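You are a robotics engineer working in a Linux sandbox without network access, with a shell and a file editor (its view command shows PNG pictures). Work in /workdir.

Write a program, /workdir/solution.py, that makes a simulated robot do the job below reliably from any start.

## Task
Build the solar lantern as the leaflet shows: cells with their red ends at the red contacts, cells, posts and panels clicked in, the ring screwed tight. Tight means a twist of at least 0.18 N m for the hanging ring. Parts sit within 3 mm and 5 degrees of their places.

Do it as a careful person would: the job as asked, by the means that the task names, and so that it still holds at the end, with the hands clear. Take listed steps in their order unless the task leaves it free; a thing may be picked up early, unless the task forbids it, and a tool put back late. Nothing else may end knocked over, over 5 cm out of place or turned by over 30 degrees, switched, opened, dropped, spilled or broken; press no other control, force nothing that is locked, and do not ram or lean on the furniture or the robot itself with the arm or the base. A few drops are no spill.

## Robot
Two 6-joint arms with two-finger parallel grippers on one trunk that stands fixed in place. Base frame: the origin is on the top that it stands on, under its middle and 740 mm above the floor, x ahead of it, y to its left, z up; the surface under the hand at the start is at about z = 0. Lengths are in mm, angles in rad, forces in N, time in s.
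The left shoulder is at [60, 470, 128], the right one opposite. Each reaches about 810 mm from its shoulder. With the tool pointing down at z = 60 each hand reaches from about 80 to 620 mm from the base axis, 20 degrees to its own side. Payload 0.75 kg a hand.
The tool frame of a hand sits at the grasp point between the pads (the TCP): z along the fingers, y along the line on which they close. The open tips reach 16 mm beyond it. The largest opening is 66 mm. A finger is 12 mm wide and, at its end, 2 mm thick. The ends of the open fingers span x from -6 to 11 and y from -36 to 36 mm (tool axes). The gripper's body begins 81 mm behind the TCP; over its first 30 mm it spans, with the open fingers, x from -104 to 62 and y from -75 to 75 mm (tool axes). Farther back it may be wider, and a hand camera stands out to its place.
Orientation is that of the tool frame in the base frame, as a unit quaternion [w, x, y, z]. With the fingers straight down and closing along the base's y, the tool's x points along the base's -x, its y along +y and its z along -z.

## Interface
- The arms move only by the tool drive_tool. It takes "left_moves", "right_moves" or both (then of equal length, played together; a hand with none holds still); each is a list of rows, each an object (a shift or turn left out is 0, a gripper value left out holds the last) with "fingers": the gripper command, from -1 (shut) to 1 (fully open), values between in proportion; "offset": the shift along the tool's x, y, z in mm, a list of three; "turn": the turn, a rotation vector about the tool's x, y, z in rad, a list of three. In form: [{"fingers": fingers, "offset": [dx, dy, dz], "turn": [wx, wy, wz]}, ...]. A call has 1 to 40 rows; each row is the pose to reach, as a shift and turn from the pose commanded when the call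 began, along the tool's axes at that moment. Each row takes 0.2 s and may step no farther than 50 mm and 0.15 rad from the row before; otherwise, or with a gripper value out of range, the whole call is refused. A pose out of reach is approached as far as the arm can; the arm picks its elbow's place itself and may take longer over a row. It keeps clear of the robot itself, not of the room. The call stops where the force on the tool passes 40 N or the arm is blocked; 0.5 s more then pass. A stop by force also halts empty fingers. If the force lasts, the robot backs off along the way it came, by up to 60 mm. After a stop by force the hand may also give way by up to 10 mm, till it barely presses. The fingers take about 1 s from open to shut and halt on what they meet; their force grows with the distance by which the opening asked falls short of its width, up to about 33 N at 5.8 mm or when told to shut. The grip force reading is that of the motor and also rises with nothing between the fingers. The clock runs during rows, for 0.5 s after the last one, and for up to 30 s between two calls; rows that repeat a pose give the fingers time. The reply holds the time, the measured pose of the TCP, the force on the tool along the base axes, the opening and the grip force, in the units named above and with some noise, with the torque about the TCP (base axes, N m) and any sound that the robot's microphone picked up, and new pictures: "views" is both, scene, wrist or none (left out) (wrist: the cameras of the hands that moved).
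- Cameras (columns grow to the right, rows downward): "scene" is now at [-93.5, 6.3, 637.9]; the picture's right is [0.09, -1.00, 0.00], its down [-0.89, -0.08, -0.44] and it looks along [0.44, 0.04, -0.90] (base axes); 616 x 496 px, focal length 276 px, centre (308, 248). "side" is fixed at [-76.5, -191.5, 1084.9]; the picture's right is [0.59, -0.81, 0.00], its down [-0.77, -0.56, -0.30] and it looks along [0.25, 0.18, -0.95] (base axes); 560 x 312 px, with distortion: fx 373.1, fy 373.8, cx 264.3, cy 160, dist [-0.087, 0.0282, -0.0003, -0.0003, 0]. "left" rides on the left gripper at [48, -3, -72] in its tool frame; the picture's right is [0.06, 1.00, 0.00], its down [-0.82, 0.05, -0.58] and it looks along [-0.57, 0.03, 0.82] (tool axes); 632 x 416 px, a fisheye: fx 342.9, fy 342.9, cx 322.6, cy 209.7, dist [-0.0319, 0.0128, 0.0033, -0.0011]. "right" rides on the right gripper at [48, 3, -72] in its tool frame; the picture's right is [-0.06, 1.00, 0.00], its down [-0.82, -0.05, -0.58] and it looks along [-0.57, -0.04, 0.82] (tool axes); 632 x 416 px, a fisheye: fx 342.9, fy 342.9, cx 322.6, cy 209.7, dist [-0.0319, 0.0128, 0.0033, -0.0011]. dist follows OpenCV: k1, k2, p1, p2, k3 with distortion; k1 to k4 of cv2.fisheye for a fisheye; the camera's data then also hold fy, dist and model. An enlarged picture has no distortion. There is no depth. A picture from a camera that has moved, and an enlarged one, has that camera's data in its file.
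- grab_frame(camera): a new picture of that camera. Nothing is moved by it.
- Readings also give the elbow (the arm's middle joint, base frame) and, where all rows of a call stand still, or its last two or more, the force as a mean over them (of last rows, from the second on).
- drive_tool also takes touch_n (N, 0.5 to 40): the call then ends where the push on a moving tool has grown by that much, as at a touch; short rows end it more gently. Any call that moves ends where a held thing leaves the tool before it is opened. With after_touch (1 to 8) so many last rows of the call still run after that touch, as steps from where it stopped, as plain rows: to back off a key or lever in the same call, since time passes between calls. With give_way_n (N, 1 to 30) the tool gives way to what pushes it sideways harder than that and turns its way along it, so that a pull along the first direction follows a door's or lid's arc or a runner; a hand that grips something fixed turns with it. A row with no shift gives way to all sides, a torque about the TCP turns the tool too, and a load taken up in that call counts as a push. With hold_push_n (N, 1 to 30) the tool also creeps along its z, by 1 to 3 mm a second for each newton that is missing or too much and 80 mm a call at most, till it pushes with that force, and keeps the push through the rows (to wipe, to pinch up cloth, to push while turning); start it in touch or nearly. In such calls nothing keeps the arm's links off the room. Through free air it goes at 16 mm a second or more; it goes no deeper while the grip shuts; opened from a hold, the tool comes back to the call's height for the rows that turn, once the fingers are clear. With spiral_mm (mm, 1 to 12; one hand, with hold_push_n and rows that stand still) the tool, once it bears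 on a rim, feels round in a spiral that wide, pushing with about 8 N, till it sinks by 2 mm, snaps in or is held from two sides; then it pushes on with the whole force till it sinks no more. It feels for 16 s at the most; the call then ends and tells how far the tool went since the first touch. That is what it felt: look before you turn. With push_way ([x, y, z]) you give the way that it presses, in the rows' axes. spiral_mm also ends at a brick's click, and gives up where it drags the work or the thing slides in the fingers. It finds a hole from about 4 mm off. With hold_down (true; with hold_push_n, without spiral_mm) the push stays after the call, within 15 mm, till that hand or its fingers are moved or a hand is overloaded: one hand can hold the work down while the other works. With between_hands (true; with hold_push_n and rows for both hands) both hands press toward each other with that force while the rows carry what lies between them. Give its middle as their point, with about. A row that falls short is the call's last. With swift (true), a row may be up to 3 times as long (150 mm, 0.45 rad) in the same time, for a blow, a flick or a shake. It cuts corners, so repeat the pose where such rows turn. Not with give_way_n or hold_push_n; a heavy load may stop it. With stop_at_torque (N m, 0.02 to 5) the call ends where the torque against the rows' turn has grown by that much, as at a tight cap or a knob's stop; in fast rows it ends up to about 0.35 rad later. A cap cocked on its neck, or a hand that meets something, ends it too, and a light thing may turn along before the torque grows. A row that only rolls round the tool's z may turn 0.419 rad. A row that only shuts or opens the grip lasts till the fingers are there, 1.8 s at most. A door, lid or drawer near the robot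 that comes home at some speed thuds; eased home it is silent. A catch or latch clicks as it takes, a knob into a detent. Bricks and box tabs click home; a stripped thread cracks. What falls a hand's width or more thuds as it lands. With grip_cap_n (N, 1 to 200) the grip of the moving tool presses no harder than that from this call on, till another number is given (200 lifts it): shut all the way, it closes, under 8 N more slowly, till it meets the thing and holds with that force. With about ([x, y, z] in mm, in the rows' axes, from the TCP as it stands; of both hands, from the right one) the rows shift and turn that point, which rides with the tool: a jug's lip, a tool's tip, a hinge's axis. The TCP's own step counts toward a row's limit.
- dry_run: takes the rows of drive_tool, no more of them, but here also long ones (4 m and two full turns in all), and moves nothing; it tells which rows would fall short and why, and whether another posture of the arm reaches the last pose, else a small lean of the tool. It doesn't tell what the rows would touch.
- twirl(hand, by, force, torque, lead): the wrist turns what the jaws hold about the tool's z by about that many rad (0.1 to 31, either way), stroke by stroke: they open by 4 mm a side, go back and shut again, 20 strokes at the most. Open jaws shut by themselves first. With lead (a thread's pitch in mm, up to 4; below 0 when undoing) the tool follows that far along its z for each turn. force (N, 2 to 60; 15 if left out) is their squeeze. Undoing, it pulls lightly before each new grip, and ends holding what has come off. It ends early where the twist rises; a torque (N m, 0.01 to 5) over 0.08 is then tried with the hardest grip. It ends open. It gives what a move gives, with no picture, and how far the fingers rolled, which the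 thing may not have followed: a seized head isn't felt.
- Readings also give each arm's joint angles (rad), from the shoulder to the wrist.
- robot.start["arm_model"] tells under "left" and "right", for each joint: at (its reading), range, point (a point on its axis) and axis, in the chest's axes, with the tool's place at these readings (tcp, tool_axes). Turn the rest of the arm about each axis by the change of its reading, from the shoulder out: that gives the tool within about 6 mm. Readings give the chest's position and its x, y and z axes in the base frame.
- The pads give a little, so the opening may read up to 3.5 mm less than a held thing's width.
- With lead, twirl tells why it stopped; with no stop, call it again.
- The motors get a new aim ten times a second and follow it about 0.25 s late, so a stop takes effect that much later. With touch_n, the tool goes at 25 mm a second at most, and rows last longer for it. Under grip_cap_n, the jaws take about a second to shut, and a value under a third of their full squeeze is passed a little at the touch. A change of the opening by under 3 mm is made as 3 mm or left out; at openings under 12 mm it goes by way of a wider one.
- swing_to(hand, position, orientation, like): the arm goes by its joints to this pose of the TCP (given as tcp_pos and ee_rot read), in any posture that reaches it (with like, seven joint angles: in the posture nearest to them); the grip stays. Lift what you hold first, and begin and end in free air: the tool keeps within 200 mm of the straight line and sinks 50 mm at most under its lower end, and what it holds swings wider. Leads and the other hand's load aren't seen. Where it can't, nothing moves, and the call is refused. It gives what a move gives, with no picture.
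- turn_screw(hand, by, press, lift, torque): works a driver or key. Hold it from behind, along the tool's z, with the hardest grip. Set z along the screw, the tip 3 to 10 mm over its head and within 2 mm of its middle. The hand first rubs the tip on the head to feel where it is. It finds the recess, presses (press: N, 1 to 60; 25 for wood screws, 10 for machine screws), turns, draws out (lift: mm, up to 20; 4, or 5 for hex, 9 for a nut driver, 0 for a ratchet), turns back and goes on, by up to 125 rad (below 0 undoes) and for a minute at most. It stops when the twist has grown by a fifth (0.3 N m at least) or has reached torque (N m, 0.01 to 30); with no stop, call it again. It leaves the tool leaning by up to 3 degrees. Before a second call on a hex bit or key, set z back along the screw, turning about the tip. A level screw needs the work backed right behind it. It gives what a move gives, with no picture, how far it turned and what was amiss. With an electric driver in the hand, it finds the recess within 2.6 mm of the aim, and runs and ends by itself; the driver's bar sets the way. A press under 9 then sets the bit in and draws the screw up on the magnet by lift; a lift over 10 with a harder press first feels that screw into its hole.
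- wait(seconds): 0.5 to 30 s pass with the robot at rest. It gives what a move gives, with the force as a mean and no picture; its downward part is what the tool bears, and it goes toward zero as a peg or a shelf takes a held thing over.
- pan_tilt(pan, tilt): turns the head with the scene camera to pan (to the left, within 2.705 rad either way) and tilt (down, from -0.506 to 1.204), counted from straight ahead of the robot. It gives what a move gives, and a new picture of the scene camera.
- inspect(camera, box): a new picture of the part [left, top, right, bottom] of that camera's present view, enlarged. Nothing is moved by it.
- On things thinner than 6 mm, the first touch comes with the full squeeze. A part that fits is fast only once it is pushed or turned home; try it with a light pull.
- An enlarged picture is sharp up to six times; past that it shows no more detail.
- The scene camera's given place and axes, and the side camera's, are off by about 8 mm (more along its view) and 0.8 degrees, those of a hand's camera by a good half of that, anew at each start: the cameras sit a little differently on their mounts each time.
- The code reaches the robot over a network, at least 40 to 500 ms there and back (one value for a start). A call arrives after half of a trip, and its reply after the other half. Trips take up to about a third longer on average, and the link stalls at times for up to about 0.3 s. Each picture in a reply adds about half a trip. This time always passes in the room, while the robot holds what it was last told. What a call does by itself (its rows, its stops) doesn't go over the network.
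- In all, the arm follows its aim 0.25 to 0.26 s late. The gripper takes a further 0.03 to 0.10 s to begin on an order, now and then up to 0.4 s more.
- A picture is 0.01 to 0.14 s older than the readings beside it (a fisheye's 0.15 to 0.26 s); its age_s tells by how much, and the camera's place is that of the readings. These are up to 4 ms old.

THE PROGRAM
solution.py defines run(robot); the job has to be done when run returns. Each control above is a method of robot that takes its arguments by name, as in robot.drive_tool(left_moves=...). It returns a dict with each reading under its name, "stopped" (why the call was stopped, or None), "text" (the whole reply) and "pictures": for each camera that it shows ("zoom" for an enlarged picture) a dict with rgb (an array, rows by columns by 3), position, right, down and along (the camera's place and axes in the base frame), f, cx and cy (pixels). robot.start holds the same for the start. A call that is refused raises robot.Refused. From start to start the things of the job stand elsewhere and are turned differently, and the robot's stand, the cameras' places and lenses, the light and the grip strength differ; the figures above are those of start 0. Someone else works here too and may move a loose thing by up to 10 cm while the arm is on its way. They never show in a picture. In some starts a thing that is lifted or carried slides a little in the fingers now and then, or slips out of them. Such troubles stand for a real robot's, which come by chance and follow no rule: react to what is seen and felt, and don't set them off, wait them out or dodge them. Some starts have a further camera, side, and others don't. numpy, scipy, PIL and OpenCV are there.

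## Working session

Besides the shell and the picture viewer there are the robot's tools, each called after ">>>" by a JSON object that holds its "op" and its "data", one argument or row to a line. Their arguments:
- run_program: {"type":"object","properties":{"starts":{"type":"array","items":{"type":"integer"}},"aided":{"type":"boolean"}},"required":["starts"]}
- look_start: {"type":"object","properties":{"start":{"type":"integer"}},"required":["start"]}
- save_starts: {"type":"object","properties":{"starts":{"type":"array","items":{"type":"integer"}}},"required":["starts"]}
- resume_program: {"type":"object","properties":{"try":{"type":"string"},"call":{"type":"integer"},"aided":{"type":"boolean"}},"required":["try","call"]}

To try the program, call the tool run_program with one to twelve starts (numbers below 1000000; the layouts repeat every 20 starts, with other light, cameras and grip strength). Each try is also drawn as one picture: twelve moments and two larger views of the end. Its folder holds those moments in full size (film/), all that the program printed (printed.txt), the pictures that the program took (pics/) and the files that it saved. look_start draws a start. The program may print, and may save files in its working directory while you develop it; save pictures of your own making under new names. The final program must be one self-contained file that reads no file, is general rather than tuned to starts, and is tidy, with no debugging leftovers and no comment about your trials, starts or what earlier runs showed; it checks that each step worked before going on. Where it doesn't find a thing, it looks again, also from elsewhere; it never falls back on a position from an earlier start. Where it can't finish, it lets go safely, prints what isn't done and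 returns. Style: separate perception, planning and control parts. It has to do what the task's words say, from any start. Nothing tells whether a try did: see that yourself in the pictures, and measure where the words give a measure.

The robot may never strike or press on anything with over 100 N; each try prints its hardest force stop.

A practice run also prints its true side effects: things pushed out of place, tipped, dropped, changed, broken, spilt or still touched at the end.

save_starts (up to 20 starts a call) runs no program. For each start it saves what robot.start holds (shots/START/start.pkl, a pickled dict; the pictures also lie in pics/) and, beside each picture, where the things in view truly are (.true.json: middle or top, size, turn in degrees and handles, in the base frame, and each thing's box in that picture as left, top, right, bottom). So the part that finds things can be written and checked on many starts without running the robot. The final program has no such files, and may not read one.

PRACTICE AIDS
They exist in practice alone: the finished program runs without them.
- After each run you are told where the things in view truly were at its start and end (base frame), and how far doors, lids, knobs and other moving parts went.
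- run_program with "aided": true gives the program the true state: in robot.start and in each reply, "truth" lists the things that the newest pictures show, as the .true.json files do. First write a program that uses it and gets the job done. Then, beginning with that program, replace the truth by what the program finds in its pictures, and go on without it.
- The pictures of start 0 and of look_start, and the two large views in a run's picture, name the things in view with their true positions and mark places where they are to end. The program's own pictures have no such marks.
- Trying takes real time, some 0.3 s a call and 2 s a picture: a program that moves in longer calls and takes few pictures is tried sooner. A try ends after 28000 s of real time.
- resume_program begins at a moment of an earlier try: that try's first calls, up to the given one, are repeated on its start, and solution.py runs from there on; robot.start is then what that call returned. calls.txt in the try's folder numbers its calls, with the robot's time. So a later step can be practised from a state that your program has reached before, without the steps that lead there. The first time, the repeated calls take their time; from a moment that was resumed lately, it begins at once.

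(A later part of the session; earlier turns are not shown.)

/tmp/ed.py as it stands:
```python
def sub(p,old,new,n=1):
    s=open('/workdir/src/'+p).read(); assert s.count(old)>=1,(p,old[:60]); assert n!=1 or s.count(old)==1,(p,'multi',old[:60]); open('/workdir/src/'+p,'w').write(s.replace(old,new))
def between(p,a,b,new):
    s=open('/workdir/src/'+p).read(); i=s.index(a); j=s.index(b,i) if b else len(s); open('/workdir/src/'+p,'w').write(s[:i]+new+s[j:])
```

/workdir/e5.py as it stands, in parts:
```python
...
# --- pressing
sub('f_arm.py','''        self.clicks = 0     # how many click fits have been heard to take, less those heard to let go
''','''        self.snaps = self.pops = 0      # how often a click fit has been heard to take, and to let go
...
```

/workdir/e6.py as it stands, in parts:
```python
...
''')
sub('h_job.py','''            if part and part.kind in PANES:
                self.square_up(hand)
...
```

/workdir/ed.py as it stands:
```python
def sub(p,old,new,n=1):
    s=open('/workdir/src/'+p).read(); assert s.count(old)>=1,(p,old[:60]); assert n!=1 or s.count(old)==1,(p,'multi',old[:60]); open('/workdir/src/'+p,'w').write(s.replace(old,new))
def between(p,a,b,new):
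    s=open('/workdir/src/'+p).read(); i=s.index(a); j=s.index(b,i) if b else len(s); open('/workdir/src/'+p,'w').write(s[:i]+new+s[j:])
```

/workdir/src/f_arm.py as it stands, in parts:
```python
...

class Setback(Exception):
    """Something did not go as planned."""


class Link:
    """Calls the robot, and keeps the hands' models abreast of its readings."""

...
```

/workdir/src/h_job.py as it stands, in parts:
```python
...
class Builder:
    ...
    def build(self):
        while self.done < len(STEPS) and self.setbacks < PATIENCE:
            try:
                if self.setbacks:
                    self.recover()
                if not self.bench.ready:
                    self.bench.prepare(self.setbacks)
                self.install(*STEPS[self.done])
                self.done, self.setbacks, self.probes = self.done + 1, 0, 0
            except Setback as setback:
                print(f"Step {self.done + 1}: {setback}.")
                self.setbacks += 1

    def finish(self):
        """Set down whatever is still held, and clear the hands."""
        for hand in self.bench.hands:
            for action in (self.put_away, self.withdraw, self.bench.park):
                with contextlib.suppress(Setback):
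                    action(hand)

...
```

```bash
cd /workdir && cat src/c_track.py src/d_find.py
```

```text
# ---------------------------------------------------------------- perception: fitting shapes to pictures

OPPONENT = np.array([[1 / 3, 1 / 3, 1 / 3], [1.3, -1.3, 0], [-0.65, -0.65, 1.3]]).T
SLIDE = 26


def tone(rgb):
    """Log brightness and two log colour ratios."""
    return np.log(np.maximum(rgb, 0) + 25.0) @ OPPONENT


class View:
    """A picture and the frame of the camera that took it."""

    def __init__(self, picture, camera):
        self.camera = camera
        self.rgb = np.asarray(picture["rgb"], np.float32)
        self.height, self.width = self.rgb.shape[:2]
        self.f = float(picture["f"])
        self.centre = np.array([picture["cx"], picture["cy"]]) - 0.5
        self.dist = np.array(picture["dist"]) if picture.get("model") == "fisheye" else None
        self.smooth = cv2.GaussianBlur(self.rgb, (0, 0), 0.7)
        self.halved, self.gradients = None, {}

    def coarser(self, level):
        """The same view at 1 / 2 ** level of its size."""
        if level == 0:
            return self
        if self.halved is None:
            half = self.halved = copy.copy(self)
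            half.smooth = cv2.pyrDown(self.smooth)
            half.height, half.width = half.smooth.shape[:2]
            half.f, half.centre, half.gradients = self.f / 2, self.centre / 2, {}
        return self.halved.coarser(level - 1)

    def slopes(self, scale):
        """The gradients of the three tones in the picture shrunk by scale, with a blank border."""
        if scale not in self.gradients:
            small = cv2.resize(self.smooth, None, fx=1 / scale, fy=1 / scale, interpolation=cv2.INTER_AREA)
            tones = cv2.GaussianBlur(tone(small).astype(np.float32), (0, 0), 0.8)
            slopes = np.dstack([cv2.Sobel(tones, cv2.CV_32F, *order) / 3 for order in ((1, 0), (0, 1))])
            self.gradients[scale] = np.pad(slopes, ((SLIDE, SLIDE + 2), (SLIDE, SLIDE + 2), (0, 0)))
        return self.gradients[scale]

    def project(self, points):
        return self.project_local(self.camera.pose.inv()(np.atleast_2d(points)))

    def project_local(self, points):
        if self.dist is None:
            return points[:, :2] / np.maximum(points[:, 2:], 1.0) * self.f + self.centre
        off_axis = np.hypot(points[:, 0], points[:, 1]) + 1e-9
        angle = np.arctan2(off_axis, points[:, 2])
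        bent = angle * np.polyval(np.r_[self.dist[::-1], 1], np.minimum(angle, 1.4) ** 2)
        return points[:, :2] * (bent / off_axis * self.f)[:, None] + self.centre

    def rays(self, pixels):
        xy = (np.atleast_2d(pixels) - self.centre) / self.f
        if self.dist is None:
            return unit(np.c_[xy, np.ones(len(xy))]) @ self.camera.pose.R.T
        bent = np.hypot(xy[:, 0], xy[:, 1]) + 1e-9
        angle = bent
        for _ in range(6):
            angle = bent / np.polyval(np.r_[self.dist[::-1], 1], angle ** 2)
        return np.c_[xy * (np.sin(angle) / bent)[:, None], np.cos(angle)] @ self.camera.pose.R.T

    def on_level(self, pixels, z):
        """Where the rays through these pixels meet the level z."""
        rays, eye = self.rays(pixels), self.camera.pose.p
        return eye + rays * ((z - eye[2]) / rays[:, 2:])

    def scale(self, body):
        """Pixels to the millimetre, at a body."""
        return self.f / np.linalg.norm(body.centre - self.camera.pose.p)

    def inside(self, pixels, margin=0):
        return ((pixels >= margin) & (pixels < [self.width - 1 - margin, self.height - 1 - margin])).all(-1)

    def colours(self, pixels):
        grid = np.asarray(pixels, np.float32).reshape(len(pixels), -1, 2)
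        return cv2.remap(self.smooth, grid, None, cv2.INTER_LINEAR, borderMode=cv2.BORDER_REPLICATE)


def cast(bodies, eye, rays):
    """What each ray meets first: its distance, expected tone, the tone's spread and the body."""
    on_table = -rays[:, 2:] * (600 + eye[2]) > eye[2]
    paint = np.where(on_table, PAINTS["table"], PAINTS["room"]).astype(float)
    depth, upward, met = np.full(len(rays), np.inf), np.ones(len(rays)), np.full(len(rays), -1)
    for index, body in enumerate(bodies):
        pose = body.pose
        reach, normal, solid = body.shape.cast(pose.inv()(eye), rays @ pose.R)
        first = reach < depth
        if first.any():
            depth[first], met[first] = reach[first], index
            upward[first] = normal[first] @ pose.R[2]
            paint[first] = np.array([PAINTS[s.paint] for s in body.shape.solids])[solid[first]]
    shade = 0.66 + 0.34 * np.maximum(upward, -0.3)
    return depth, tone(paint[:, :3] * shade[:, None]), paint[:, 3], met


class Outline:
    """Points on the edges of one body that a view should show, with the contrast expected there."""

    def __init__(self, view, body, others, spacing=5.0):
        self.view, self.body = view, body
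        shape, pose, eye = body.shape, body.pose, view.camera.pose.p
        facing = shape.normals @ pose.inv()(eye) > shape.offsets
        one, two = facing[shape.edges[:, 2]], facing[shape.edges[:, 3]]
        edges = shape.edges[np.where(shape.edges[:, 4], one != two, one | two)]
        corners = view.project(pose(shape.vertices))
        lengths = np.minimum(np.linalg.norm(corners[edges[:, 0]] - corners[edges[:, 1]], axis=1), 900)
        ends = np.cumsum(np.r_[0, lengths])
        marks = np.arange(spacing / 2, ends[-1], spacing)
        index = np.searchsorted(ends, marks, side="right") - 1
        self.ends, self.share = edges[index, :2], ((marks - ends[index]) / lengths[index])[:, None]
        start, finish = shape.vertices[self.ends[:, 0]], shape.vertices[self.ends[:, 1]]
        self.points = start + (finish - start) * self.share
        self.pixels = view.project(pose(self.points))
        along = unit(view.project(pose(self.points + 0.1 * unit(finish - start))) - self.pixels)
        self.normals = along[:, ::-1] * [1, -1]
        world = pose(self.points)
        self.keep(view.inside(self.pixels, 4) & (view.camera.pose.inv()(world)[:, 2] > 10) & (world[:, 2] > shape.rack))

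        bodies = [body] + [b for b in others if b is not body]
        sight = pose(self.points) - eye
        self.depth = np.linalg.norm(sight, axis=1)
        self.keep(cast(bodies, eye, unit(sight))[0] > self.depth - 0.7)
        sides = [cast(bodies, eye, view.rays(self.pixels + self.normals * step)) for step in (-1.2, 1.2)]
        self.tones = np.stack([side[1] for side in sides], 1)
        self.spread = np.stack([side[2] for side in sides], 1)
        self.contrast = self.tones[:, 1] - self.tones[:, 0]
        clear = np.linalg.norm(self.contrast, axis=1) > 0.09
        clear |= (self.spread.max(1) > 1.5) & (sides[0][3] != sides[1][3])
        for depth, _, _, met in sides:
            clear &= (met == 0) | (depth > self.depth - 4)
        self.keep(clear)

    def __len__(self):
        return len(self.points)

    def keep(self, mask):
        for name, value in list(vars(self).items()):
            if isinstance(value, np.ndarray):
                setattr(self, name, value[mask])

    def search(self, reach):
        """Find the likeliest edges of the picture across each point, up to reach pixels away."""
        steps = np.arange(-reach - 3, reach + 4)
        line = self.pixels[:, None] + self.normals[:, None] * steps[:, None]
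        along = (self.normals[:, ::-1] * [1, -1])[:, None]
        profile = sum(self.view.colours(line + along * shift) for shift in (-1.5, 0, 1.5)) / 3
        steep = np.linalg.norm((profile[:, 2:] - profile[:, :-2]) @ OPPONENT, axis=2)
        left, middle, right = steep[:, 1:-3], steep[:, 2:-2], steep[:, 3:-1]
        offsets = steps[3:-3] + 0.5 * (right - left) / np.maximum(2 * middle - left - right, 1e-3)
        tones = tone(profile)
        before, after = tones[:, 1:-5], tones[:, 5:-1]
        change = after - before
        size = np.linalg.norm(change, axis=2)
        wanted = np.linalg.norm(self.contrast, axis=1)[:, None]
        agree = (change * unit(self.contrast)[:, None]).sum(2) / (size + 1e-9)
        unsure = self.spread.max(1, keepdims=True) > np.where(wanted < 0.45, 1.5, 2.9)
        agree = np.where(unsure, np.maximum(np.abs(agree), 0.7), agree)
        worth = np.clip((agree - 0.3) / 0.55, 0, 1) * np.clip(size / (0.05 + 0.25 * wanted), 0, 1) ** 2
        for side, seen in enumerate((before, after)):
            miss = (seen - self.tones[:, side, None]) / (self.spread[:, side, None, None] * [0.55, 0.65, 0.6])
            worth = worth / (1 + (miss ** 2).sum(2) ** 2 / 4)
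        worth *= (middle > left) & (middle >= right) & (middle > 2.5) & self.view.inside(line[:, 3:-3], 2)
        best = np.argsort(-worth, axis=1)[:, :4]
        self.worth = np.take_along_axis(worth, best, 1)
        self.offsets = np.take_along_axis(offsets, best, 1)

    def match(self, sigma):
        """How far each point lies from its edge, and how much that counts."""
        moved = ((self.view.project(self.body.pose(self.points)) - self.pixels) * self.normals).sum(1)
        miss = self.offsets - moved[:, None]
        weight = self.worth * np.exp(-0.5 * (miss / sigma) ** 2)
        total = weight.sum(1)
        return (weight * miss).sum(1) / (total + 1e-12), total / (total + 0.15)

    def jacobian(self, nodes, normals=None):
        """Pixels across the edge for each twist of each free frame."""
        normals = self.normals if normals is None else normals
        world = self.body.pose(self.points)
        here = self.view.project(world)
        slope = np.stack([((self.view.project(world + 0.05 * axis) - here) * normals).sum(1) / 0.05
                          for axis in np.eye(3)], 1)
        carriers, holders = self.body.chain(), self.view.camera.chain()
        J = np.zeros((len(world), 6 * len(nodes)))
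        for i, node in enumerate(nodes):
            sign = (node in carriers) - (node in holders)
            if sign:
                pose = node.pose
                J[:, 6 * i:6 * i + 6] = sign * np.c_[slope @ pose.R, np.cross(world - pose.p, slope) @ pose.R]
        return J

    def noise(self):
        """Pixel error of one point, widened since neighbours err together."""
        return 2.5 * np.hypot(0.4, 0.1 * self.view.f / self.depth)

    def trust(self):
        """Bold edges count more than faint creases."""
        return np.clip(np.linalg.norm(self.contrast, axis=1) / 0.5, 0.3, 1.3)

    def borne_out(self):
        """Which of the points lie on a fitting edge."""
        return self.match(np.hypot(1.0, 0.3 * self.view.f / self.depth)[:, None])[1] > 0.5

    def support(self):
        return float(np.average(self.borne_out(), weights=self.trust())) if len(self) else 0.0


def spread(xy=0.0, z=0.0, lean=0.0, yaw=0.0):
    """Standard deviations (mm, degrees) of a frame along and about its own axes."""
    return np.r_[np.ones(2) * xy, z, np.radians(np.r_[np.ones(2) * lean, yaw])] + 1e-5


class Fit:
    """Moves free frames so that the shapes' edges fall on the pictures' edges."""

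    def __init__(self, free, others):
        self.nodes = list(free)
        self.others = others
        self.priors = [node.local for node in self.nodes]
        self.stiffness = 1 / np.concatenate([free[node] for node in self.nodes]) ** 2
        self.outlines = []
        self.covariance = np.diag(1 / self.stiffness)

    def state(self):
        return [node.local for node in self.nodes]

    def restore(self, state):
        for node, local in zip(self.nodes, state):
            node.local = local

    def drift(self):
        return np.concatenate([prior.twist_to(node.local) for prior, node in zip(self.priors, self.nodes)])

    def step(self, rows):
        H, g = np.diag(self.stiffness), -self.stiffness * self.drift()
        for J, miss, weight in rows:
            H += J.T @ (J * weight[:, None])
            g += J.T @ (miss * weight)
        self.covariance = np.linalg.inv(H)
        for node, twist in zip(self.nodes, (self.covariance @ g).reshape(-1, 6)):
            node.local = node.local.nudged(twist)

    def trace(self, sights, spacing):
        outlines = [Outline(view, body, self.others, spacing) for view, bodies in sights for body in bodies]
        return [outline for outline in outlines if len(outline)]

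    def refine(self, sights, play=1.0, finest=True):
        """sights pairs each view with the bodies to fit in it; play is how far off they may be, in mm."""
        passes = [play / 2 ** i for i in range(8) if i == 0 or play / 2 ** i > 0.45]
        for error in passes[:None if finest else 3]:
            self.outlines, reaches = [], []
            for view, bodies in sights:
                for body in bodies:
                    pixels = error * view.scale(body)
                    level = int(np.clip(np.ceil(np.log2(pixels / 6)), 0, 3))
                    for outline in self.trace([(view.coarser(level), [body])], 3.0 if level else 4.5):
                        reaches.append(int(np.clip(1.5 * pixels / 2 ** level + 1, 3, 14)))
                        outline.search(reaches[-1])
                        self.outlines.append(outline)
            jacobians = [outline.jacobian(self.nodes) for outline in self.outlines]
            for share in np.linspace(1, 0, 7):
                rows = []
                for outline, J, reach in zip(self.outlines, jacobians, reaches):
                    sigma = 0.9 * (reach / 1.8) ** share
                    miss, weight = outline.match(sigma)
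                    rows.append((J, miss, weight * outline.trust() / (outline.noise() ** 2 + sigma ** 2)))
                self.step(rows)
        return self

    def support(self, bodies=None, view=None):
        """Share and number of the traced points that the pictures bear out; of some bodies or one view, if those are named."""
        chosen = [o for o in self.outlines if (bodies is None or o.body in bodies) and (view is None or o.view.camera is view.camera)]
        found = sum(o.support() * len(o) for o in chosen)
        return found / max(1, sum(map(len, chosen))), found

    def merit(self, view):
        """A view's support, marked down if it rests on few points. Edges count alike, whichever way they run."""
        outlines = [o for o in self.outlines if o.view.camera is view.camera]
        traced = sum((o.normals.T * o.trust()) @ o.normals for o in outlines) + 2 * np.eye(2)
        found = sum((o.normals.T * o.trust() * o.borne_out()) @ o.normals for o in outlines) + np.zeros((2, 2))
        count = self.support(view=view)[1]
        return np.trace(np.linalg.solve(traced, found)) / 2 * count / (count + 40)

    def strain(self):
        """The farthest drift of a free frame, in standard deviations."""
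        return np.abs(self.drift() * np.sqrt(self.stiffness)).max()

    def shifts(self, view, bodies, reach, count):
        """Slide the bodies' outline over the picture: its best shifts and their scores."""
        scale = max(1.0, reach / SLIDE)
        outlines = self.trace([(view, bodies)], 2.5 * scale + 2)
        if sum(map(len, outlines)) < 8:
            return outlines, []
< truncated lines 299-358 >
...atnonzero((size == maximum_filter1d(size, 13)) & (size > 0.012))
    passed = np.maximum.accumulate(boldness)[np.maximum(peaks - 15, 0)]
    worth = 5 * size[peaks] / (size[peaks] + 0.03) / (1 + (passed / 0.2) ** 4)
    return (worth - 0.5 * ((np.arange(len(size))[:, None] - peaks) / 4) ** 2).max(1, initial=0)


def match_ends(view, pane, frame):
    """Seen edge-on, a pane shows little but its ends and a bright bevel.

    Shifts and swings the frame that carries it, within the pane's plane, till these lie on edges of the picture."""
    half, blunt = np.sign(pane.pose.inv()(view.camera.pose.p)[0]) * (pane.shape.vertices[:, 0].max() - np.array([0, 0.75]))
    marks = frame.pose.inv()(pane.pose([[half, 0, 3], [half, 0, 80], [blunt, 0, 83], [-blunt, 0, 83]]))
    # Places in the plane are complex numbers: the frame's z, and its x.
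    places, eye = marks @ [1j, 0, 1], frame.pose.inv()(view.camera.pose.p) @ [1j, 0, 1]
    onward = np.sign(np.angle((places[3] - eye) / (places[1] - eye)))
    grid = np.arange(-12, 12, 0.25), np.arange(-8, 16, 0.5), np.arange(-0.3, 0.3, 0.004)
    x, z, swing = np.meshgrid(*grid, indexing="ij", sparse=True)
    score = -1.2 * sum(np.log1p(value ** 2 / 2) for value in (x / 3, z / 1, swing / 0.012))
    for mark, place, sign, outward in zip(marks, places, (0, -1, 1, 0), onward * np.array([-1, -1, -1, 1])):
        angles = np.arange(-0.25, 0.25, 0.0007)
        line = eye + (place - eye) * np.exp(1j * outward * angles)
        evidence = edge_evidence(view, frame.pose(np.c_[line.imag, np.full(len(line), mark[1]), line.real]), sign)
        moved = place * np.exp(1j * swing) + z + 1j * x
        score = score + np.interp(outward * np.angle((moved - eye) / (place - eye)), angles, evidence, 0, 0)
    x, z, swing = (values[i] for values, i in zip(grid, np.unravel_index(score.argmax(), score.shape)))
    frame.local = frame.local.nudged([x, 0, z, 0, swing, 0])


# ---------------------------------------------------------------- perception: cameras and their calibration

TABLE_GREY = np.array([135.0, 140.0, 142.0])


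def camera_pose(picture):
    return Pose(picture["position"], from_axes(picture["right"], picture["down"], picture["along"]))


class Camera:
    """One of the robot's cameras, with its colours balanced on the bare table."""

    def __init__(self, link, name, body):
        self.link, self.name, self.body = link, name, body
        self.whole = View(link.robot.start["pictures"][name], body)
        self.gain = np.ones(3)

    def balance(self, around, others):
        view = self.view()
        points = np.array(around) * [1, 1, 0] + np.vstack([circle(r, 0) for r in (80, 95, 110)])
        pixels = view.project(points)
        bare = view.inside(pixels, 3) & (cast(others, self.body.pose.p, view.rays(pixels))[3] < 0)
        if bare.sum() > 10:
            self.gain = self.gain * TABLE_GREY / np.median(view.colours(pixels[bare])[:, 0], axis=0)

    def view(self, points=None, margin=12):
        """A new picture, enlarged to the given points if that shows them better."""
        box = None
        if points is not None:
            size = np.array([self.whole.width, self.whole.height])
            pixels = np.clip(self.whole.project(points), 0, size)
            middle, half = (pixels.min(0) + pixels.max(0)) / 2, np.maximum(np.ptp(pixels, axis=0) / 2 + margin, 40)
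            box = np.r_[np.maximum(middle - half, 0), np.minimum(middle + half, size)].astype(int)
        if box is None or max(box[2:] - box[:2]) > 440:
            picture = self.link.call("grab_frame", camera=self.name)["pictures"][self.name]
        else:
            picture = self.link.call("inspect", camera=self.name, box=box.tolist())["pictures"]["zoom"]
        return View(dict(picture, rgb=picture["rgb"] * self.gain), self.body)


def corners_of(bodies):
    return np.vstack([body.pose(body.shape.vertices) for body in bodies])


@dataclass
class Sighting:
    """A landmark's pose in a camera's frame; hand is None for the scene camera."""
    hand: object
    q: np.ndarray
    landmark: Body
    seen: Pose
    whitening: np.ndarray


class Calibration:
    """Finds the joints' offsets and the cameras' mounts from sightings of things that lie flat."""

    def __init__(self, hands, scene):
        self.hands, self.scene = hands, scene
        self.given = [hand.mount for hand in hands] + [scene.local]
        self.values = np.zeros(30)
        self.apply(self.values)
        self.sightings, self.tips = [], []

    def add(self, hand, view, landmark, others):
        """Fit a landmark that is closely placed already, and keep what the view says of it."""
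        fit = Fit({landmark: spread(30, 30, 4, 4)}, others)
        before = fit.state()
        fit.refine([(view, [landmark])], 0.8)
        covariance = fit.covariance + np.diag(spread(0.25, 0.35, 0.2, 0.08) ** 2)
        self.sightings.append(Sighting(hand, hand and hand.q, landmark, view.camera.pose.inv() @ landmark.pose,
                                       np.linalg.cholesky(np.linalg.inv(covariance)).T))
        fit.restore(before)

    def add_fingers(self, hand):
        """Keep where the hand's camera, as it is mounted now, sees the fingertips."""
        tips = FINGERTIP + [[0, s * WIDEST / 2, 0] for s in SIDES]
        self.tips.append((hand, tips, hand.camera.local.inv()(tips)))

    def apply(self, values):
        for hand, given, own in zip(self.hands, self.given, values[:24].reshape(2, 12)):
            hand.offsets, hand.camera.local = own[:6], given.nudged(own[6:])
            hand.update(hand.q, hand.width)
        self.scene.local = self.given[2].nudged(values[24:30])

    def solve(self):
        """Returns each sighting's miss, in standard deviations."""
        landmarks = list({s.landmark: None for s in self.sightings})
        starts = [flat(*part.pose.p[:2], part.kind.rest, part.pose.yaw) for part in landmarks]
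        arm = np.r_[np.full(6, 0.04), spread(4, 5, 0.5, 0.5)]
        scale = np.r_[arm, arm, spread(8, 14, 0.9, 0.9), np.tile([60, 60, 0.3], len(starts))]

        def misses(scaled):
            values = scaled * scale
            self.apply(values)
            for landmark, start, (x, y, yaw) in zip(landmarks, starts, values[30:].reshape(-1, 3)):
                landmark.place(start.nudged([x, y, 0, 0, 0, yaw]))
            rows = []
            for s in self.sightings:
                eye = s.hand.pose_at(s.q) @ s.hand.camera.local if s.hand else self.scene.pose
                rows.append(s.whitening @ s.landmark.pose.twist_to(eye @ s.seen))
            rows += [(hand.camera.local(seen) - tips).ravel() / 0.3 for hand, tips, seen in self.tips]
            return np.concatenate(rows + [scaled])

        result = least_squares(misses, np.r_[self.values, np.zeros(3 * len(starts))] / scale,
                               loss="soft_l1", f_scale=2.0, max_nfev=20, ftol=1e-3)
        rest = misses(result.x)
        self.values = (result.x * scale)[:30]
        return np.linalg.norm(rest[:6 * len(self.sightings)].reshape(-1, 6), axis=1) / np.sqrt(6)


# ---------------------------------------------------------------- perception: finding things


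class Part(Body):
    def __init__(self, kind, pose):
        super().__init__(kind.shape, pose)
        self.kind = kind

    @property
    def toppled(self):
        return self.pose.lean > 45


def likeness(tones, wanted):
    """From 0 to 1, how like the wanted tones these are."""
    chroma = 0.13 + 0.3 * np.linalg.norm(wanted[..., 1:], axis=-1)
    miss = tones - wanted
    brightness = np.where(miss[..., 0] < 0, 0.42, 0.3)     # shadows darken
    return np.exp(-0.5 * ((miss[..., 0] / brightness) ** 2 + (miss[..., 1:] ** 2).sum(-1) / chroma ** 2))


def filling(view, body, others):
    """How well the colours inside a body's outline match its paints."""
    pixels = view.project(body.pose(body.shape.vertices))
    low, high = np.maximum(pixels.min(0), 0), np.minimum(pixels.max(0), [view.width - 1, view.height - 1])
    if (high - low).min() < 3:
        return 0.0
    grid = np.stack(np.meshgrid(*np.linspace(low, high, 36).T), -1).reshape(-1, 2)
    eye, rays = view.camera.pose.p, view.rays(grid)
    depth, wanted, spreads, met = cast([body] + [b for b in others if b is not body], eye, rays)
    shown = (met == 0) & (eye[2] + depth * rays[:, 2] > body.shape.rack)
    if shown.sum() < 10:
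        return 0.0
    seen, wanted = tone(view.colours(grid[shown])[:, 0]), wanted[shown]
    even = np.abs(seen[:, 0] - wanted[:, 0] - np.median(seen[:, 0] - wanted[:, 0])) < 0.15 * spreads[shown]
    return float(likeness(seen, wanted).mean() * (0.4 + 0.6 * even.mean()))


def in_workspace(points):
    return (points[..., 0] > -60) & (points[..., 0] < 620) & (np.abs(points[..., 1]) < 480)


def yaw_variants(body, angles):
    """Twists that turn a body about the vertical."""
    return [(body, np.r_[0, 0, 0, body.pose.R[2] * np.radians(a)]) for a in angles if a]


def redness(view, part, pose):
    """How red the picture is where the part's red pieces would be."""
    pieces = [solid.vertices.mean(0) for solid in part.shape.solids if solid.paint in ("red", "rust")]
    return tone(view.colours(view.project(pose(pieces)))[:, 0])[:, 1].mean()


def patches(view, kind, others, astray):
    """The pixels that have a kind's colour and show no known body, and by how much what lies there is raised.

    A part that has gone astray may also lie on one of the broad ones."""
    grid = np.stack(np.meshgrid(np.arange(0, view.width, 4), np.arange(0, view.height, 4)), -1).reshape(-1, 2)
    key = tone(0.85 * np.array(PAINTS[kind.key][:3]))
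    grid = grid[(likeness(tone(view.colours(grid)[:, 0]), key) > 0.3) & in_workspace(view.on_level(grid, TRAY_TOP))]
    eye, rays = view.camera.pose.p, view.rays(grid)
    depth, expected, _, met = cast(others, eye, rays)
    broad = np.array([astray and isinstance(body, Part) and body.kind in (BASE, DECK, ROOF) for body in others] + [False])
    free = (met < 0) | (broad[met] & (likeness(expected, key) < 0.25))
    return grid[free], np.where(met < 0, 0, eye[2] + np.minimum(depth, 1e4) * rays[:, 2] - TRAY_TOP)[free]


def sweep(view, kind, rest, others, astray):
    """Slide a kind's outline, turned every way, over each patch of a view that may show it.

    Returns (score, pose) of the likeliest places."""
    middle = rest(kind.shape.centre * [1, 1, 0] + [0, 0, np.median(kind.shape.skin[:, 2])])
    grid, raised = patches(view, kind, others, astray)
    cells, members, counts = np.unique(grid // (4 * SLIDE), axis=0, return_inverse=True, return_counts=True)
    period = np.clip(kind.period if rest.lean < 1 else 180, 1, 180)
    step = np.clip(900 / np.ptp(rest(kind.shape.vertices), axis=0)[:2].max(), 6, 23)
    found = []
    for cell in np.flatnonzero(counts > 3):
        anchor, lift = (cells[cell] + 0.5) * 4 * SLIDE, np.median(raised[members.ravel() == cell])
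        for yaw in np.linspace(-period / 2, period / 2, int(period / step) + 1, endpoint=False):
            def lying_at(pixel):
                return Pose(view.on_level(pixel, middle[2] + lift)[0] - rot_z(yaw) @ middle, rot_z(yaw)) @ rest

            trial = Body(kind.shape, lying_at(anchor))
            for score, shift in Fit({trial: spread()}, others if lift else []).shifts(view, [trial], 2 * SLIDE, 3)[1]:
                if np.abs(grid - (anchor + shift)).max(1).min() < 14:
                    found.append((score, lying_at(anchor + shift)))
    return found


def confirm(view, part, others, doubt=0.7, lean=0.3):
    """Fit a part that lies within some millimetres of where it is placed; returns how well it matches."""
    def refined(play):
        return Fit({part: standing(part, 10, doubt, 15, lean)}, others).refine([(view, [part])], play)

    refined(6.0)
    if part.kind.period > 180:
        part.local = max([part.local, part.local @ flat(0, 0, 0, 180)], key=lambda pose: redness(view, part, pose))
    share, count = refined(2.0).support()
    return share * min(1.0, count / 15) * np.sqrt(filling(view, part, others))


def standing(part, across, height, yaw, lean=0.3):
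    """How far a part that rests on something level may be from where it is believed to be."""
    level = spread(across, height, lean, yaw * (part.kind.period > 0)).reshape(2, 3)
    return np.sqrt(level ** 2 @ part.pose.R ** 2).ravel() + np.radians([0, 0, 0, part.kind.wobble, 0, 0])


def facing(views, body):
    """The view that shows a body nearest to its middle."""
    return min(views, key=lambda view: np.linalg.norm(view.project(body.centre) - [view.width / 2, view.height / 2]))


def overlap(a, b):
    return min(one.shape.clearance(one.pose.inv()(two.pose(two.shape.skin))).min() for one, two in ((a, b), (b, a))) < 2


def in_line(view, part, others):
    """Whether a view shows a known part of the same kind just where it shows this one."""
    eye = view.camera.pose.p
    sights = [unit(body.centre - eye) for body in others if body.shape is part.shape]
    return any(np.linalg.norm(np.cross(sight, part.centre - eye)) < 6 for sight in sights)


def candidates(views, kind, rest, others, doubt, astray, count):
    """The likeliest places of a kind of part that rests in a certain way, as (match, part)."""
    places = [(score, pose, view) for view in views for score, pose in sweep(view, kind, rest, others, astray)]
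    tried = []
    for _, pose, view in sorted(places, key=lambda entry: -entry[0]):
        part = Part(kind, pose)
        if (len(tried) < count and view.inside(view.project(corners_of([part]))).mean() > 0.7
                and all(np.linalg.norm(part.centre - other.centre) > (20 if match > 0.55 else 4) for match, other in tried)):
            match = confirm(view, part, others, doubt, 5 if astray else 0.3)
            tried.append((match * (not in_line(view, part, others)), part))
    return tried


def find_parts(views, kinds, others, doubt=0.7, astray=False):
    """Look for one part for each entry of kinds; returns those that were found.

    Parts that have gone astray may have toppled, or lie askew."""
    found, missing = [], list(kinds)
    leaflets = [body for body in others if body.shape is LEAFLET.shape]

    def new(part):
        twins = [body for body in others if body.shape is part.shape and np.linalg.norm(body.centre - part.centre) < 20]
        return not any(overlap(part, other) for other in found + leaflets + twins)

    for _ in range(2):
        tried = [entry for kind in dict.fromkeys(missing)
                 for rest in [flat(0, 0, kind.rest)] + [fall.raised(TRAY_TOP / 2) for fall in kind.falls if astray]
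                 for entry in candidates(views, kind, rest, others + found, doubt, astray, 4 + 2 * missing.count(kind))]
        for match, part in sorted(tried, key=lambda entry: -entry[0]):
            if match > part.kind.match and part.kind in missing and new(part):
                missing.remove(part.kind)
                found.append(part)
    return found
```

```bash
cd /workdir && cat x_drop.py; echo ------; cat x_job.py; echo ------; cat build.py; sed -n 150,200p z_dev.py
```

```text
import random
DROPS=tuple(random.sample([0,1,2,3,4,5,6,7,8],2)+random.sample([13,14,16,17],1)+[15]); ROWS=(4,17); DEV.armed=False; DEV.dropped=set(); DEV.lost=None
_insert=Builder.insert
def insert(job,hand,seat):
    DEV.armed=job.done in DROPS and job.done not in DEV.dropped and not job.setbacks; DEV.step=job.done
    try: return _insert(job,hand,seat)
    finally: DEV.armed=False
Builder.insert=insert
_call2=Link.call
def call2(self,name,**k):
    side=next((s for s in ('left','right') if s+'_moves' in k),None)
    if DEV.armed and name=='drive_tool' and len(k[side+'_moves'])>16:
        DEV.armed=False; DEV.dropped.add(DEV.step); hand=next(h for h in self.hands if h.side==side)
        n=random.randint(*ROWS); rows=[dict(r) for r in k[side+'_moves'][:n+1]]
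        rows[n-2]['fingers']=min(1,2*(hand.width+7)/WIDEST-1)
        _call2(self,name,**{side+'_moves':rows}); LOG('DROP',hand.load.kind.name,'row',n,ps(hand.load.pose)); DEV.lost=hand.load.kind
        r=_call2(self,name,**{side+'_moves':[{'fingers':-1}]})
        return dict(r,stopped='the held thing left the tool')
    return _call2(self,name,**k)
Link.call=call2
_survey=Bench.survey
def survey(b):
    _survey(b)
    if DEV.lost:
        b.scene.view(); T=DEV.truth or []; T=T['things'] if isinstance(T,dict) else T
        LOG('LANDED',[(x['centre'],x['yaw'],x['tilt'],x['foot_top_z']) for x in T if DEV.lost.name.split()[-1].lower() in x['name'].lower()],'seen',[ps(p.pose) for p in b.loose(DEV.lost)]); DEV.lost=None
Bench.survey=survey
------
def TT(*names):
    T=DEV.truth or []; T=T['things'] if isinstance(T,dict) else T; B=[x for x in T if 'base' in x['name']]
    if not B: return
    B=flat(*B[0]['centre'][:2],0,B[0]['yaw']); f=lambda x:B.inv()(x['centre'])[:2]
    LOG('TRUE base',ps(B),'; '.join(f"{x['name']} {f(x).round(0)} z{x['foot_top_z'][0]} y{wrap(x['yaw']-B.yaw):.0f} t{x['tilt']}" for x in T if names[0] in x['name'] and np.abs(f(x)).max()<60))
STATE=None; STOP=18
class Stop(Exception): pass
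_install,_recover,_prepare=Builder.install,Builder.recover,Bench.prepare
def install(job,kind,seat):
    if not job.setbacks: SAVE(f'state{job.done}.pkl',(job,DEV.calls))
    if job.done>=STOP: raise Stop
    LOG('=== STEP',job.done,'call',DEV.calls,'real',round(time.time()-DEV.t0),'setbacks',job.setbacks)
    _install(job,kind,seat); LOG('clicks',job.bench.link.clicks); TT(kind.name.split()[-1].lower())
def recover(job):
    SAVE(f'state{job.done}r{job.setbacks}.pkl',(job,DEV.calls)); LOG(f'=== STEP {job.done}r{job.setbacks} call',DEV.calls); _recover(job)
def prepare(b,n):
    try: _prepare(b,n)
    finally: LOG('cal',getattr(DEV,'cal',None))
    TRUTH(b.parts)
Builder.install,Builder.recover,Bench.prepare=install,recover,prepare
def run(robot):
    if STATE: job,DEV.calls=LOAD(zlib.decompress(base64.b85decode(STATE)),robot); DEV.bench=job.bench; DEV.link=job.bench.link
    else: DEV.bench=Bench(robot); job=Builder(DEV.bench)
    try:
        job.build(); job.finish(); job.bench.scene.view(corners_of(job.bench.lantern())); TT('')
    except Stop: pass
    except Exception: LOG(traceback.format_exc()); print(traceback.format_exc()[-400:])
    print('done',job.done,'unheard',job.unheard); LOG('end call',DEV.calls,'real',round(time.time()-DEV.t0))
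------
import glob,sys,base64,zlib,re,pickletools
src=''.join(open(f).read() for f in sorted(glob.glob('/workdir/src/[a-y]_*.py')))
for extra in sys.argv[1:]:
    if '=' in extra: src+='\n'+extra+'\n'
    elif ':' in extra:
        run,step=extra.split(':'); d=glob.glob(f'/workdir/runs/{run}*')[0]
        src+='\nSTATE='+repr(base64.b85encode(zlib.compress(open(f'{d}/state{step}.pkl','rb').read())))+'\n'
        print(d,[l for l in open(d+'/log.txt') if f'=== STEP {step} ' in l or 'end call' in l])
    else: src+='\n\n'+open('/workdir/'+extra).read()
open('/workdir/solution.py','w').write(src)
compile(src,'solution.py','exec'); print(len(src.splitlines()),'lines')
def match_ends(view,pane,frame):
    KEEP('ends',DEV.bench,[view],view,pane,frame); b=frame.local; _me(view,pane,frame); LOG('ends',tw(b.twist_to(frame.local)))
```

```bash
cd /workdir && for d in runs/0[3-5]*; do if [ -f $d/log.txt ] && ! grep -q "DROP" $d/log.txt && grep -q "slipped out" $d/log.txt; then echo "$d: $(grep -h 'slipped out' $d/printed.txt | tr '\n' ' ') $(tail -1 $d/printed.txt)"; fi; done; echo; ls -d runs/0[3-5]* | sed 's/_start.*//' | uniq -c | tr '\n' ' '
```

```text
runs/037_start35: Step 14: the roof slipped out of the fingers. Step 14: the roof slipped out of the fingers.  done 13 unheard 0
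runs/038_start47: Step 4: the LED column slipped out of the fingers.  done 18 unheard 0
runs/039_start43: Step 16: the ring slipped out of the fingers.  done 18 unheard 0
runs/039_start49: Step 17: the solar panel slipped out of the fingers.  done 16 unheard 0
runs/043_start67: Step 2: the cell slipped out of the fingers.  done 18 unheard 0
runs/043_start70: Step 11: the wide pane slipped out of the fingers.  done 10 unheard 0
runs/049_start101: Step 10: the wide pane slipped out of the fingers.  done 10 unheard 0
runs/049_start108: Step 17: the solar panel slipped out of the fingers.  done 18 unheard 0
runs/054_start111: Step 2: the cell slipped out of the fingers.  done 18 unheard 0
runs/054_start114: Step 18: the solar panel slipped out of the fingers.  done 18 unheard 0

      4 runs/030       8 runs/031       1 runs/032       1 runs/033       1 runs/034       1 runs/035       1 runs/036       4 runs/037       8 runs/038       8 runs/039       4 runs/040       4 runs/041       1 runs/042      12 runs/043      12 runs/044      12 runs/045       1 runs/046       1 runs/047       1 runs/048      12 runs/049       1 runs/050       1 runs/051       1 runs/052       1 runs/053      12 runs/054 
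```

```bash
cd /workdir && for r in 043_start70 049_start101; do cat runs/$r/printed.txt; grep -n -B12 -A3 "slipped out" runs/$r/log.txt | head -24 | cut -c1-200; ls runs/$r/film | tail -3; done
```

```text
Step 11: the wide pane slipped out of the fingers.
Step 11: there is no way to take the wide pane to its seat.
Step 11: there is no way to take the wide pane to its seat.
Step 11: there is no way to take the wide pane to its seat.
Step 11: no wide pane is to be found.
Step 11: there is no way to take the wide pane to its seat.
Step 11: no wide pane is to be found.
Step 11: there is no way to take the wide pane to its seat.
Step 11: there is no way to take the wide pane to its seat.
Step 11: the wide pane is not where it was seen.
done 10 unheard 0
555-[526 920s]   > take wide pane Grasp
556-[526 920s]    > grasp wide pane Grasp
557-[527 926s]     < travel Room (281.4,347.7,137.5 y89.6 l171.7)  miss [-0.06  0.03 -0.42][ 0.19  0.2  -0.02] F[ 4.7 -3.3  0.9] w27.8
558-[528 927s]     > locate left wide pane
559-[531 928s]      track wide pane [179, 180] 0.98/247 0.93/110  => -2.4 3.4 0.3 |0.1 -0.3 0.6
560-[531 928s]     < locate 4.18 
561-[533 934s]     < slide (277.5,341.3,113.1 y90.2 l172.0)  miss [-0.45 -0.12 -0.5 ][0.24 0.36 0.05] F[1.1 0.3 4.2] w14.8
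562-[534 936s]     < slide (277.1,338.5,93.3 y90.2 l172.0)  miss [-0.07 -0.16  0.67][ 0.04  0.09 -0.11] F[0.6 0.3 3.6] w14.8
563-[536 939s]    < slide (277.1,338.3,118.2 y89.9 l171.9)  miss [ 0.66 -0.1  -0.77][ 0.28  0.26 -0.18] F[-0.5 -0.7 -4.9] w1.8
564-[536 939s]  < fetch left 
565-[536 939s]  > insert left (0.0,-36.0,39.0 y0.0 l0.0)
566-[537 945s]    CALL drive_tool stopped in row 18 (left hand): the held thing left the tool; the commanded pose is now the measured one ['heard: thud, thud', 'stopped in row 18 (left hand): the held
567:[537 945s]    ! travel the wide pane slipped out of the fingers
568:[537 945s]   ! insert the wide pane slipped out of the fingers
569:[537 945s]  ! install the wide pane slipped out of the fingers
570-[537 945s] === STEP 10r1 call 537
571-[537 945s] > recover
572-[537 945s]  > withdraw left
09_1352s.png
10_1590s.png
11_1905s.png
Step 10: the wide pane doesn't enter.
Step 10: the wide pane slipped out of the fingers.
Step 11: no wide pane is to be found.
Step 11: no wide pane is to be found.
Step 11: no wide pane is to be found.
Step 11: no wide pane is to be found.
Step 11: no wide pane is to be found.
Step 11: no wide pane is to be found.
Step 11: no wide pane is to be found.
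Step 11: no wide pane is to be found.
Step 11: no wide pane is to be found.
Step 11: no wide pane is to be found.
done 10 unheard 0
562-[546 909s]   ! insert the wide pane doesn't enter
563-[546 909s]  ! install the wide pane doesn't enter
564-[546 909s] === STEP 9r1 call 546
565-[546 909s] > recover
566-[546 909s]  > square_up left
567-[546 909s]   > resting_place left
568-[546 909s]   < resting_place (90.0,-80.0,0.0 y103.9 l0.0) 
569-[547 916s]   < travel Room (88.2,-72.9,115.5 y103.9 l177.0)  miss [-2.6   0.94 -2.62][0.17 0.03 0.05] F[-0.4  1.6  1.7] w1.8 load(76.2,-138.9,26.6 y-179.0 l0.1)
570-[548 918s]   < slide (88.2,-72.9,88.5 y103.9 l177.0) 5.00  miss [-2.56  0.84 11.94][-0.44  0.12 -0.37] F[-1.4 -1.1 16.8] w1.8 load(77.2,-139.3,14.3 y-179.5 l0.7)
571-[550 922s]   < slide (88.2,-72.9,85.5 y103.9 l177.0)  miss [ 0.87  1.08 -3.25][ 0.33 -0.2  -0.2 ] F[ 1.1 -1.6  0.9] w7.6 load(76.8,-135.2,-4.0 y-179.3 l0.3)
572-[551 924s]   < slide (88.2,-72.9,85.5 y103.9 l177.0)  miss [0.88 0.17 2.28][-0.06 -0.21  0.09] F[ 0.6 -0.1 -4.8] w7.6 load(78.2,-135.4,1.6 y-179.0 l0.4)
573-[552 925s]   < slide (88.2,-72.9,85.5 y103.9 l177.0)  miss [-0.31  0.15 -1.92][ 0.28  0.14 -0.1 ] F[0.3 4.7 1.3] w7.6 load(77.4,-137.0,-2.7 y-179.2 l0.1)
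574:[554 928s]    ! slide the wide pane slipped out of the fingers
575:[554 928s]   ! square_up the wide pane slipped out of the fingers
576:[554 928s]  ! recover the wide pane slipped out of the fingers
577-[554 928s] === STEP 9r2 call 554
578-[554 928s] > recover
579-[554 928s]  > withdraw left
09_1516s.png
10_1873s.png
11_2240s.png
```

```bash
cd /workdir && ls runs/043_start70/film; grep -n "found\|TRUE\|LANDED" runs/043_start70/log.txt | tail -12 | cut -c1-220; python3 -c "
from PIL import Image
import glob
fs=sorted(glob.glob('runs/043_start70/film/*.png'))
print([(f,Image.open(f).size) for f in fs[-3:]]); im=Image.open('runs/043_start70/film.png'); print(im.size)"
```

```text
00_0s.png
01_55s.png
02_94s.png
03_174s.png
04_317s.png
05_440s.png
06_677s.png
07_884s.png
08_1092s.png
09_1352s.png
10_1590s.png
11_1905s.png
1002:[810 1750s]    found 0 of 1 [270] 
1003:[814 1758s]    found 0 of 1 [271] 
1004:[818 1766s]    found 0 of 1 [272] 
1006:[823 1782s]    found 0 of 1 [273] 
1008:[828 1799s]    found 0 of 1 [274] 
1009:[832 1808s]    found 0 of 1 [275] 
1011:[837 1824s]    found 0 of 1 [276] 
1013:[842 1839s]    found 0 of 1 [277] 
1015:[847 1853s]    found 0 of 1 [278] 
1017:[852 1867s]    found 0 of 1 [279] 
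1019:[857 1882s]    found 1 of 1 [280] wide pane(339.7,99.1,8.0 y48.6 l0.1)
1037:[865 1904s] TRUE base (210.0,24.0,0.0 y-53.0 l0.0) lantern base [0. 0.] z0.0 y0 t0; lantern deck [-0.  1.] z24.0 y-180 t0; led column [-0.  1.] z52.0 y-134 t0; mirror cone [-0.  1.] z108.0 y-176 t0; wide frosted pan
[('runs/043_start70/film/09_1352s.png', (640, 400)), ('runs/043_start70/film/10_1590s.png', (640, 400)), ('runs/043_start70/film/11_1905s.png', (640, 400))]
(1280, 1000)
```

View /workdir/runs/043_start70/film.png

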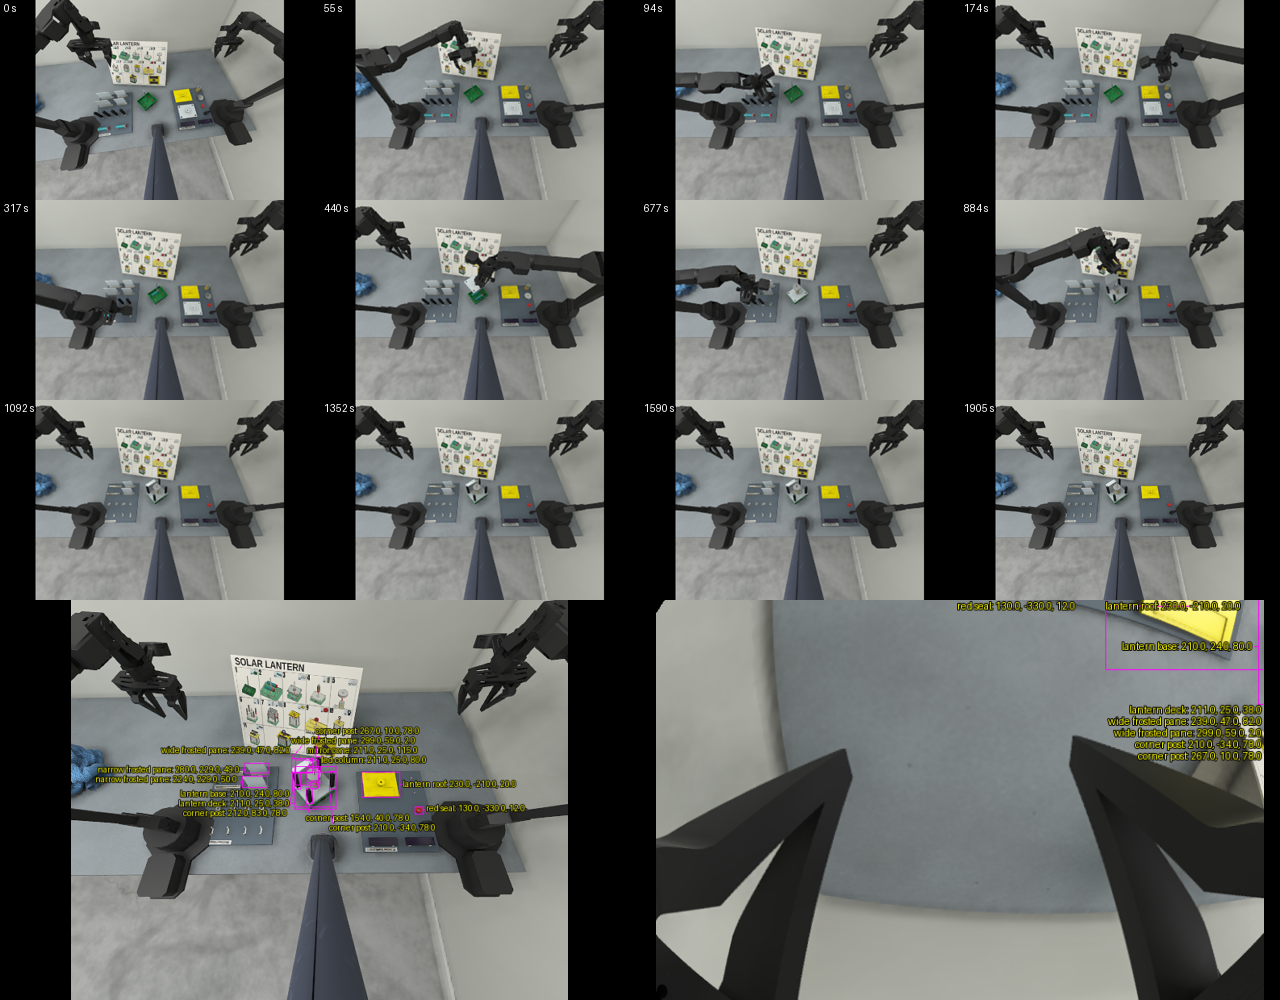

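```bash
cd /workdir && cat > /tmp/p.py <<'E'
from ed import *
sub('f_arm.py','''class Setback(Exception):
    """Something did not go as planned."""
''','''class Setback(Exception):
    """Something did not go as planned."""


MISHAPS = (Setback, ValueError, np.linalg.LinAlgError, cv2.error)     # a fit or a plan may also come out degenerate
''')
sub('h_job.py','''            except Setback as setback:
                print(f"Step''','''            except MISHAPS as setback:
                print(f"Step''')
sub('h_job.py','''                with contextlib.suppress(Setback):
                    action(hand)''','''                with contextlib.suppress(*MISHAPS):
                    action(hand)''')
E
cp -r src src_bak_054; python3 /tmp/p.py && python3 build.py z_dev.py x_job.py x_drop.py
```

```text
2874 lines
```

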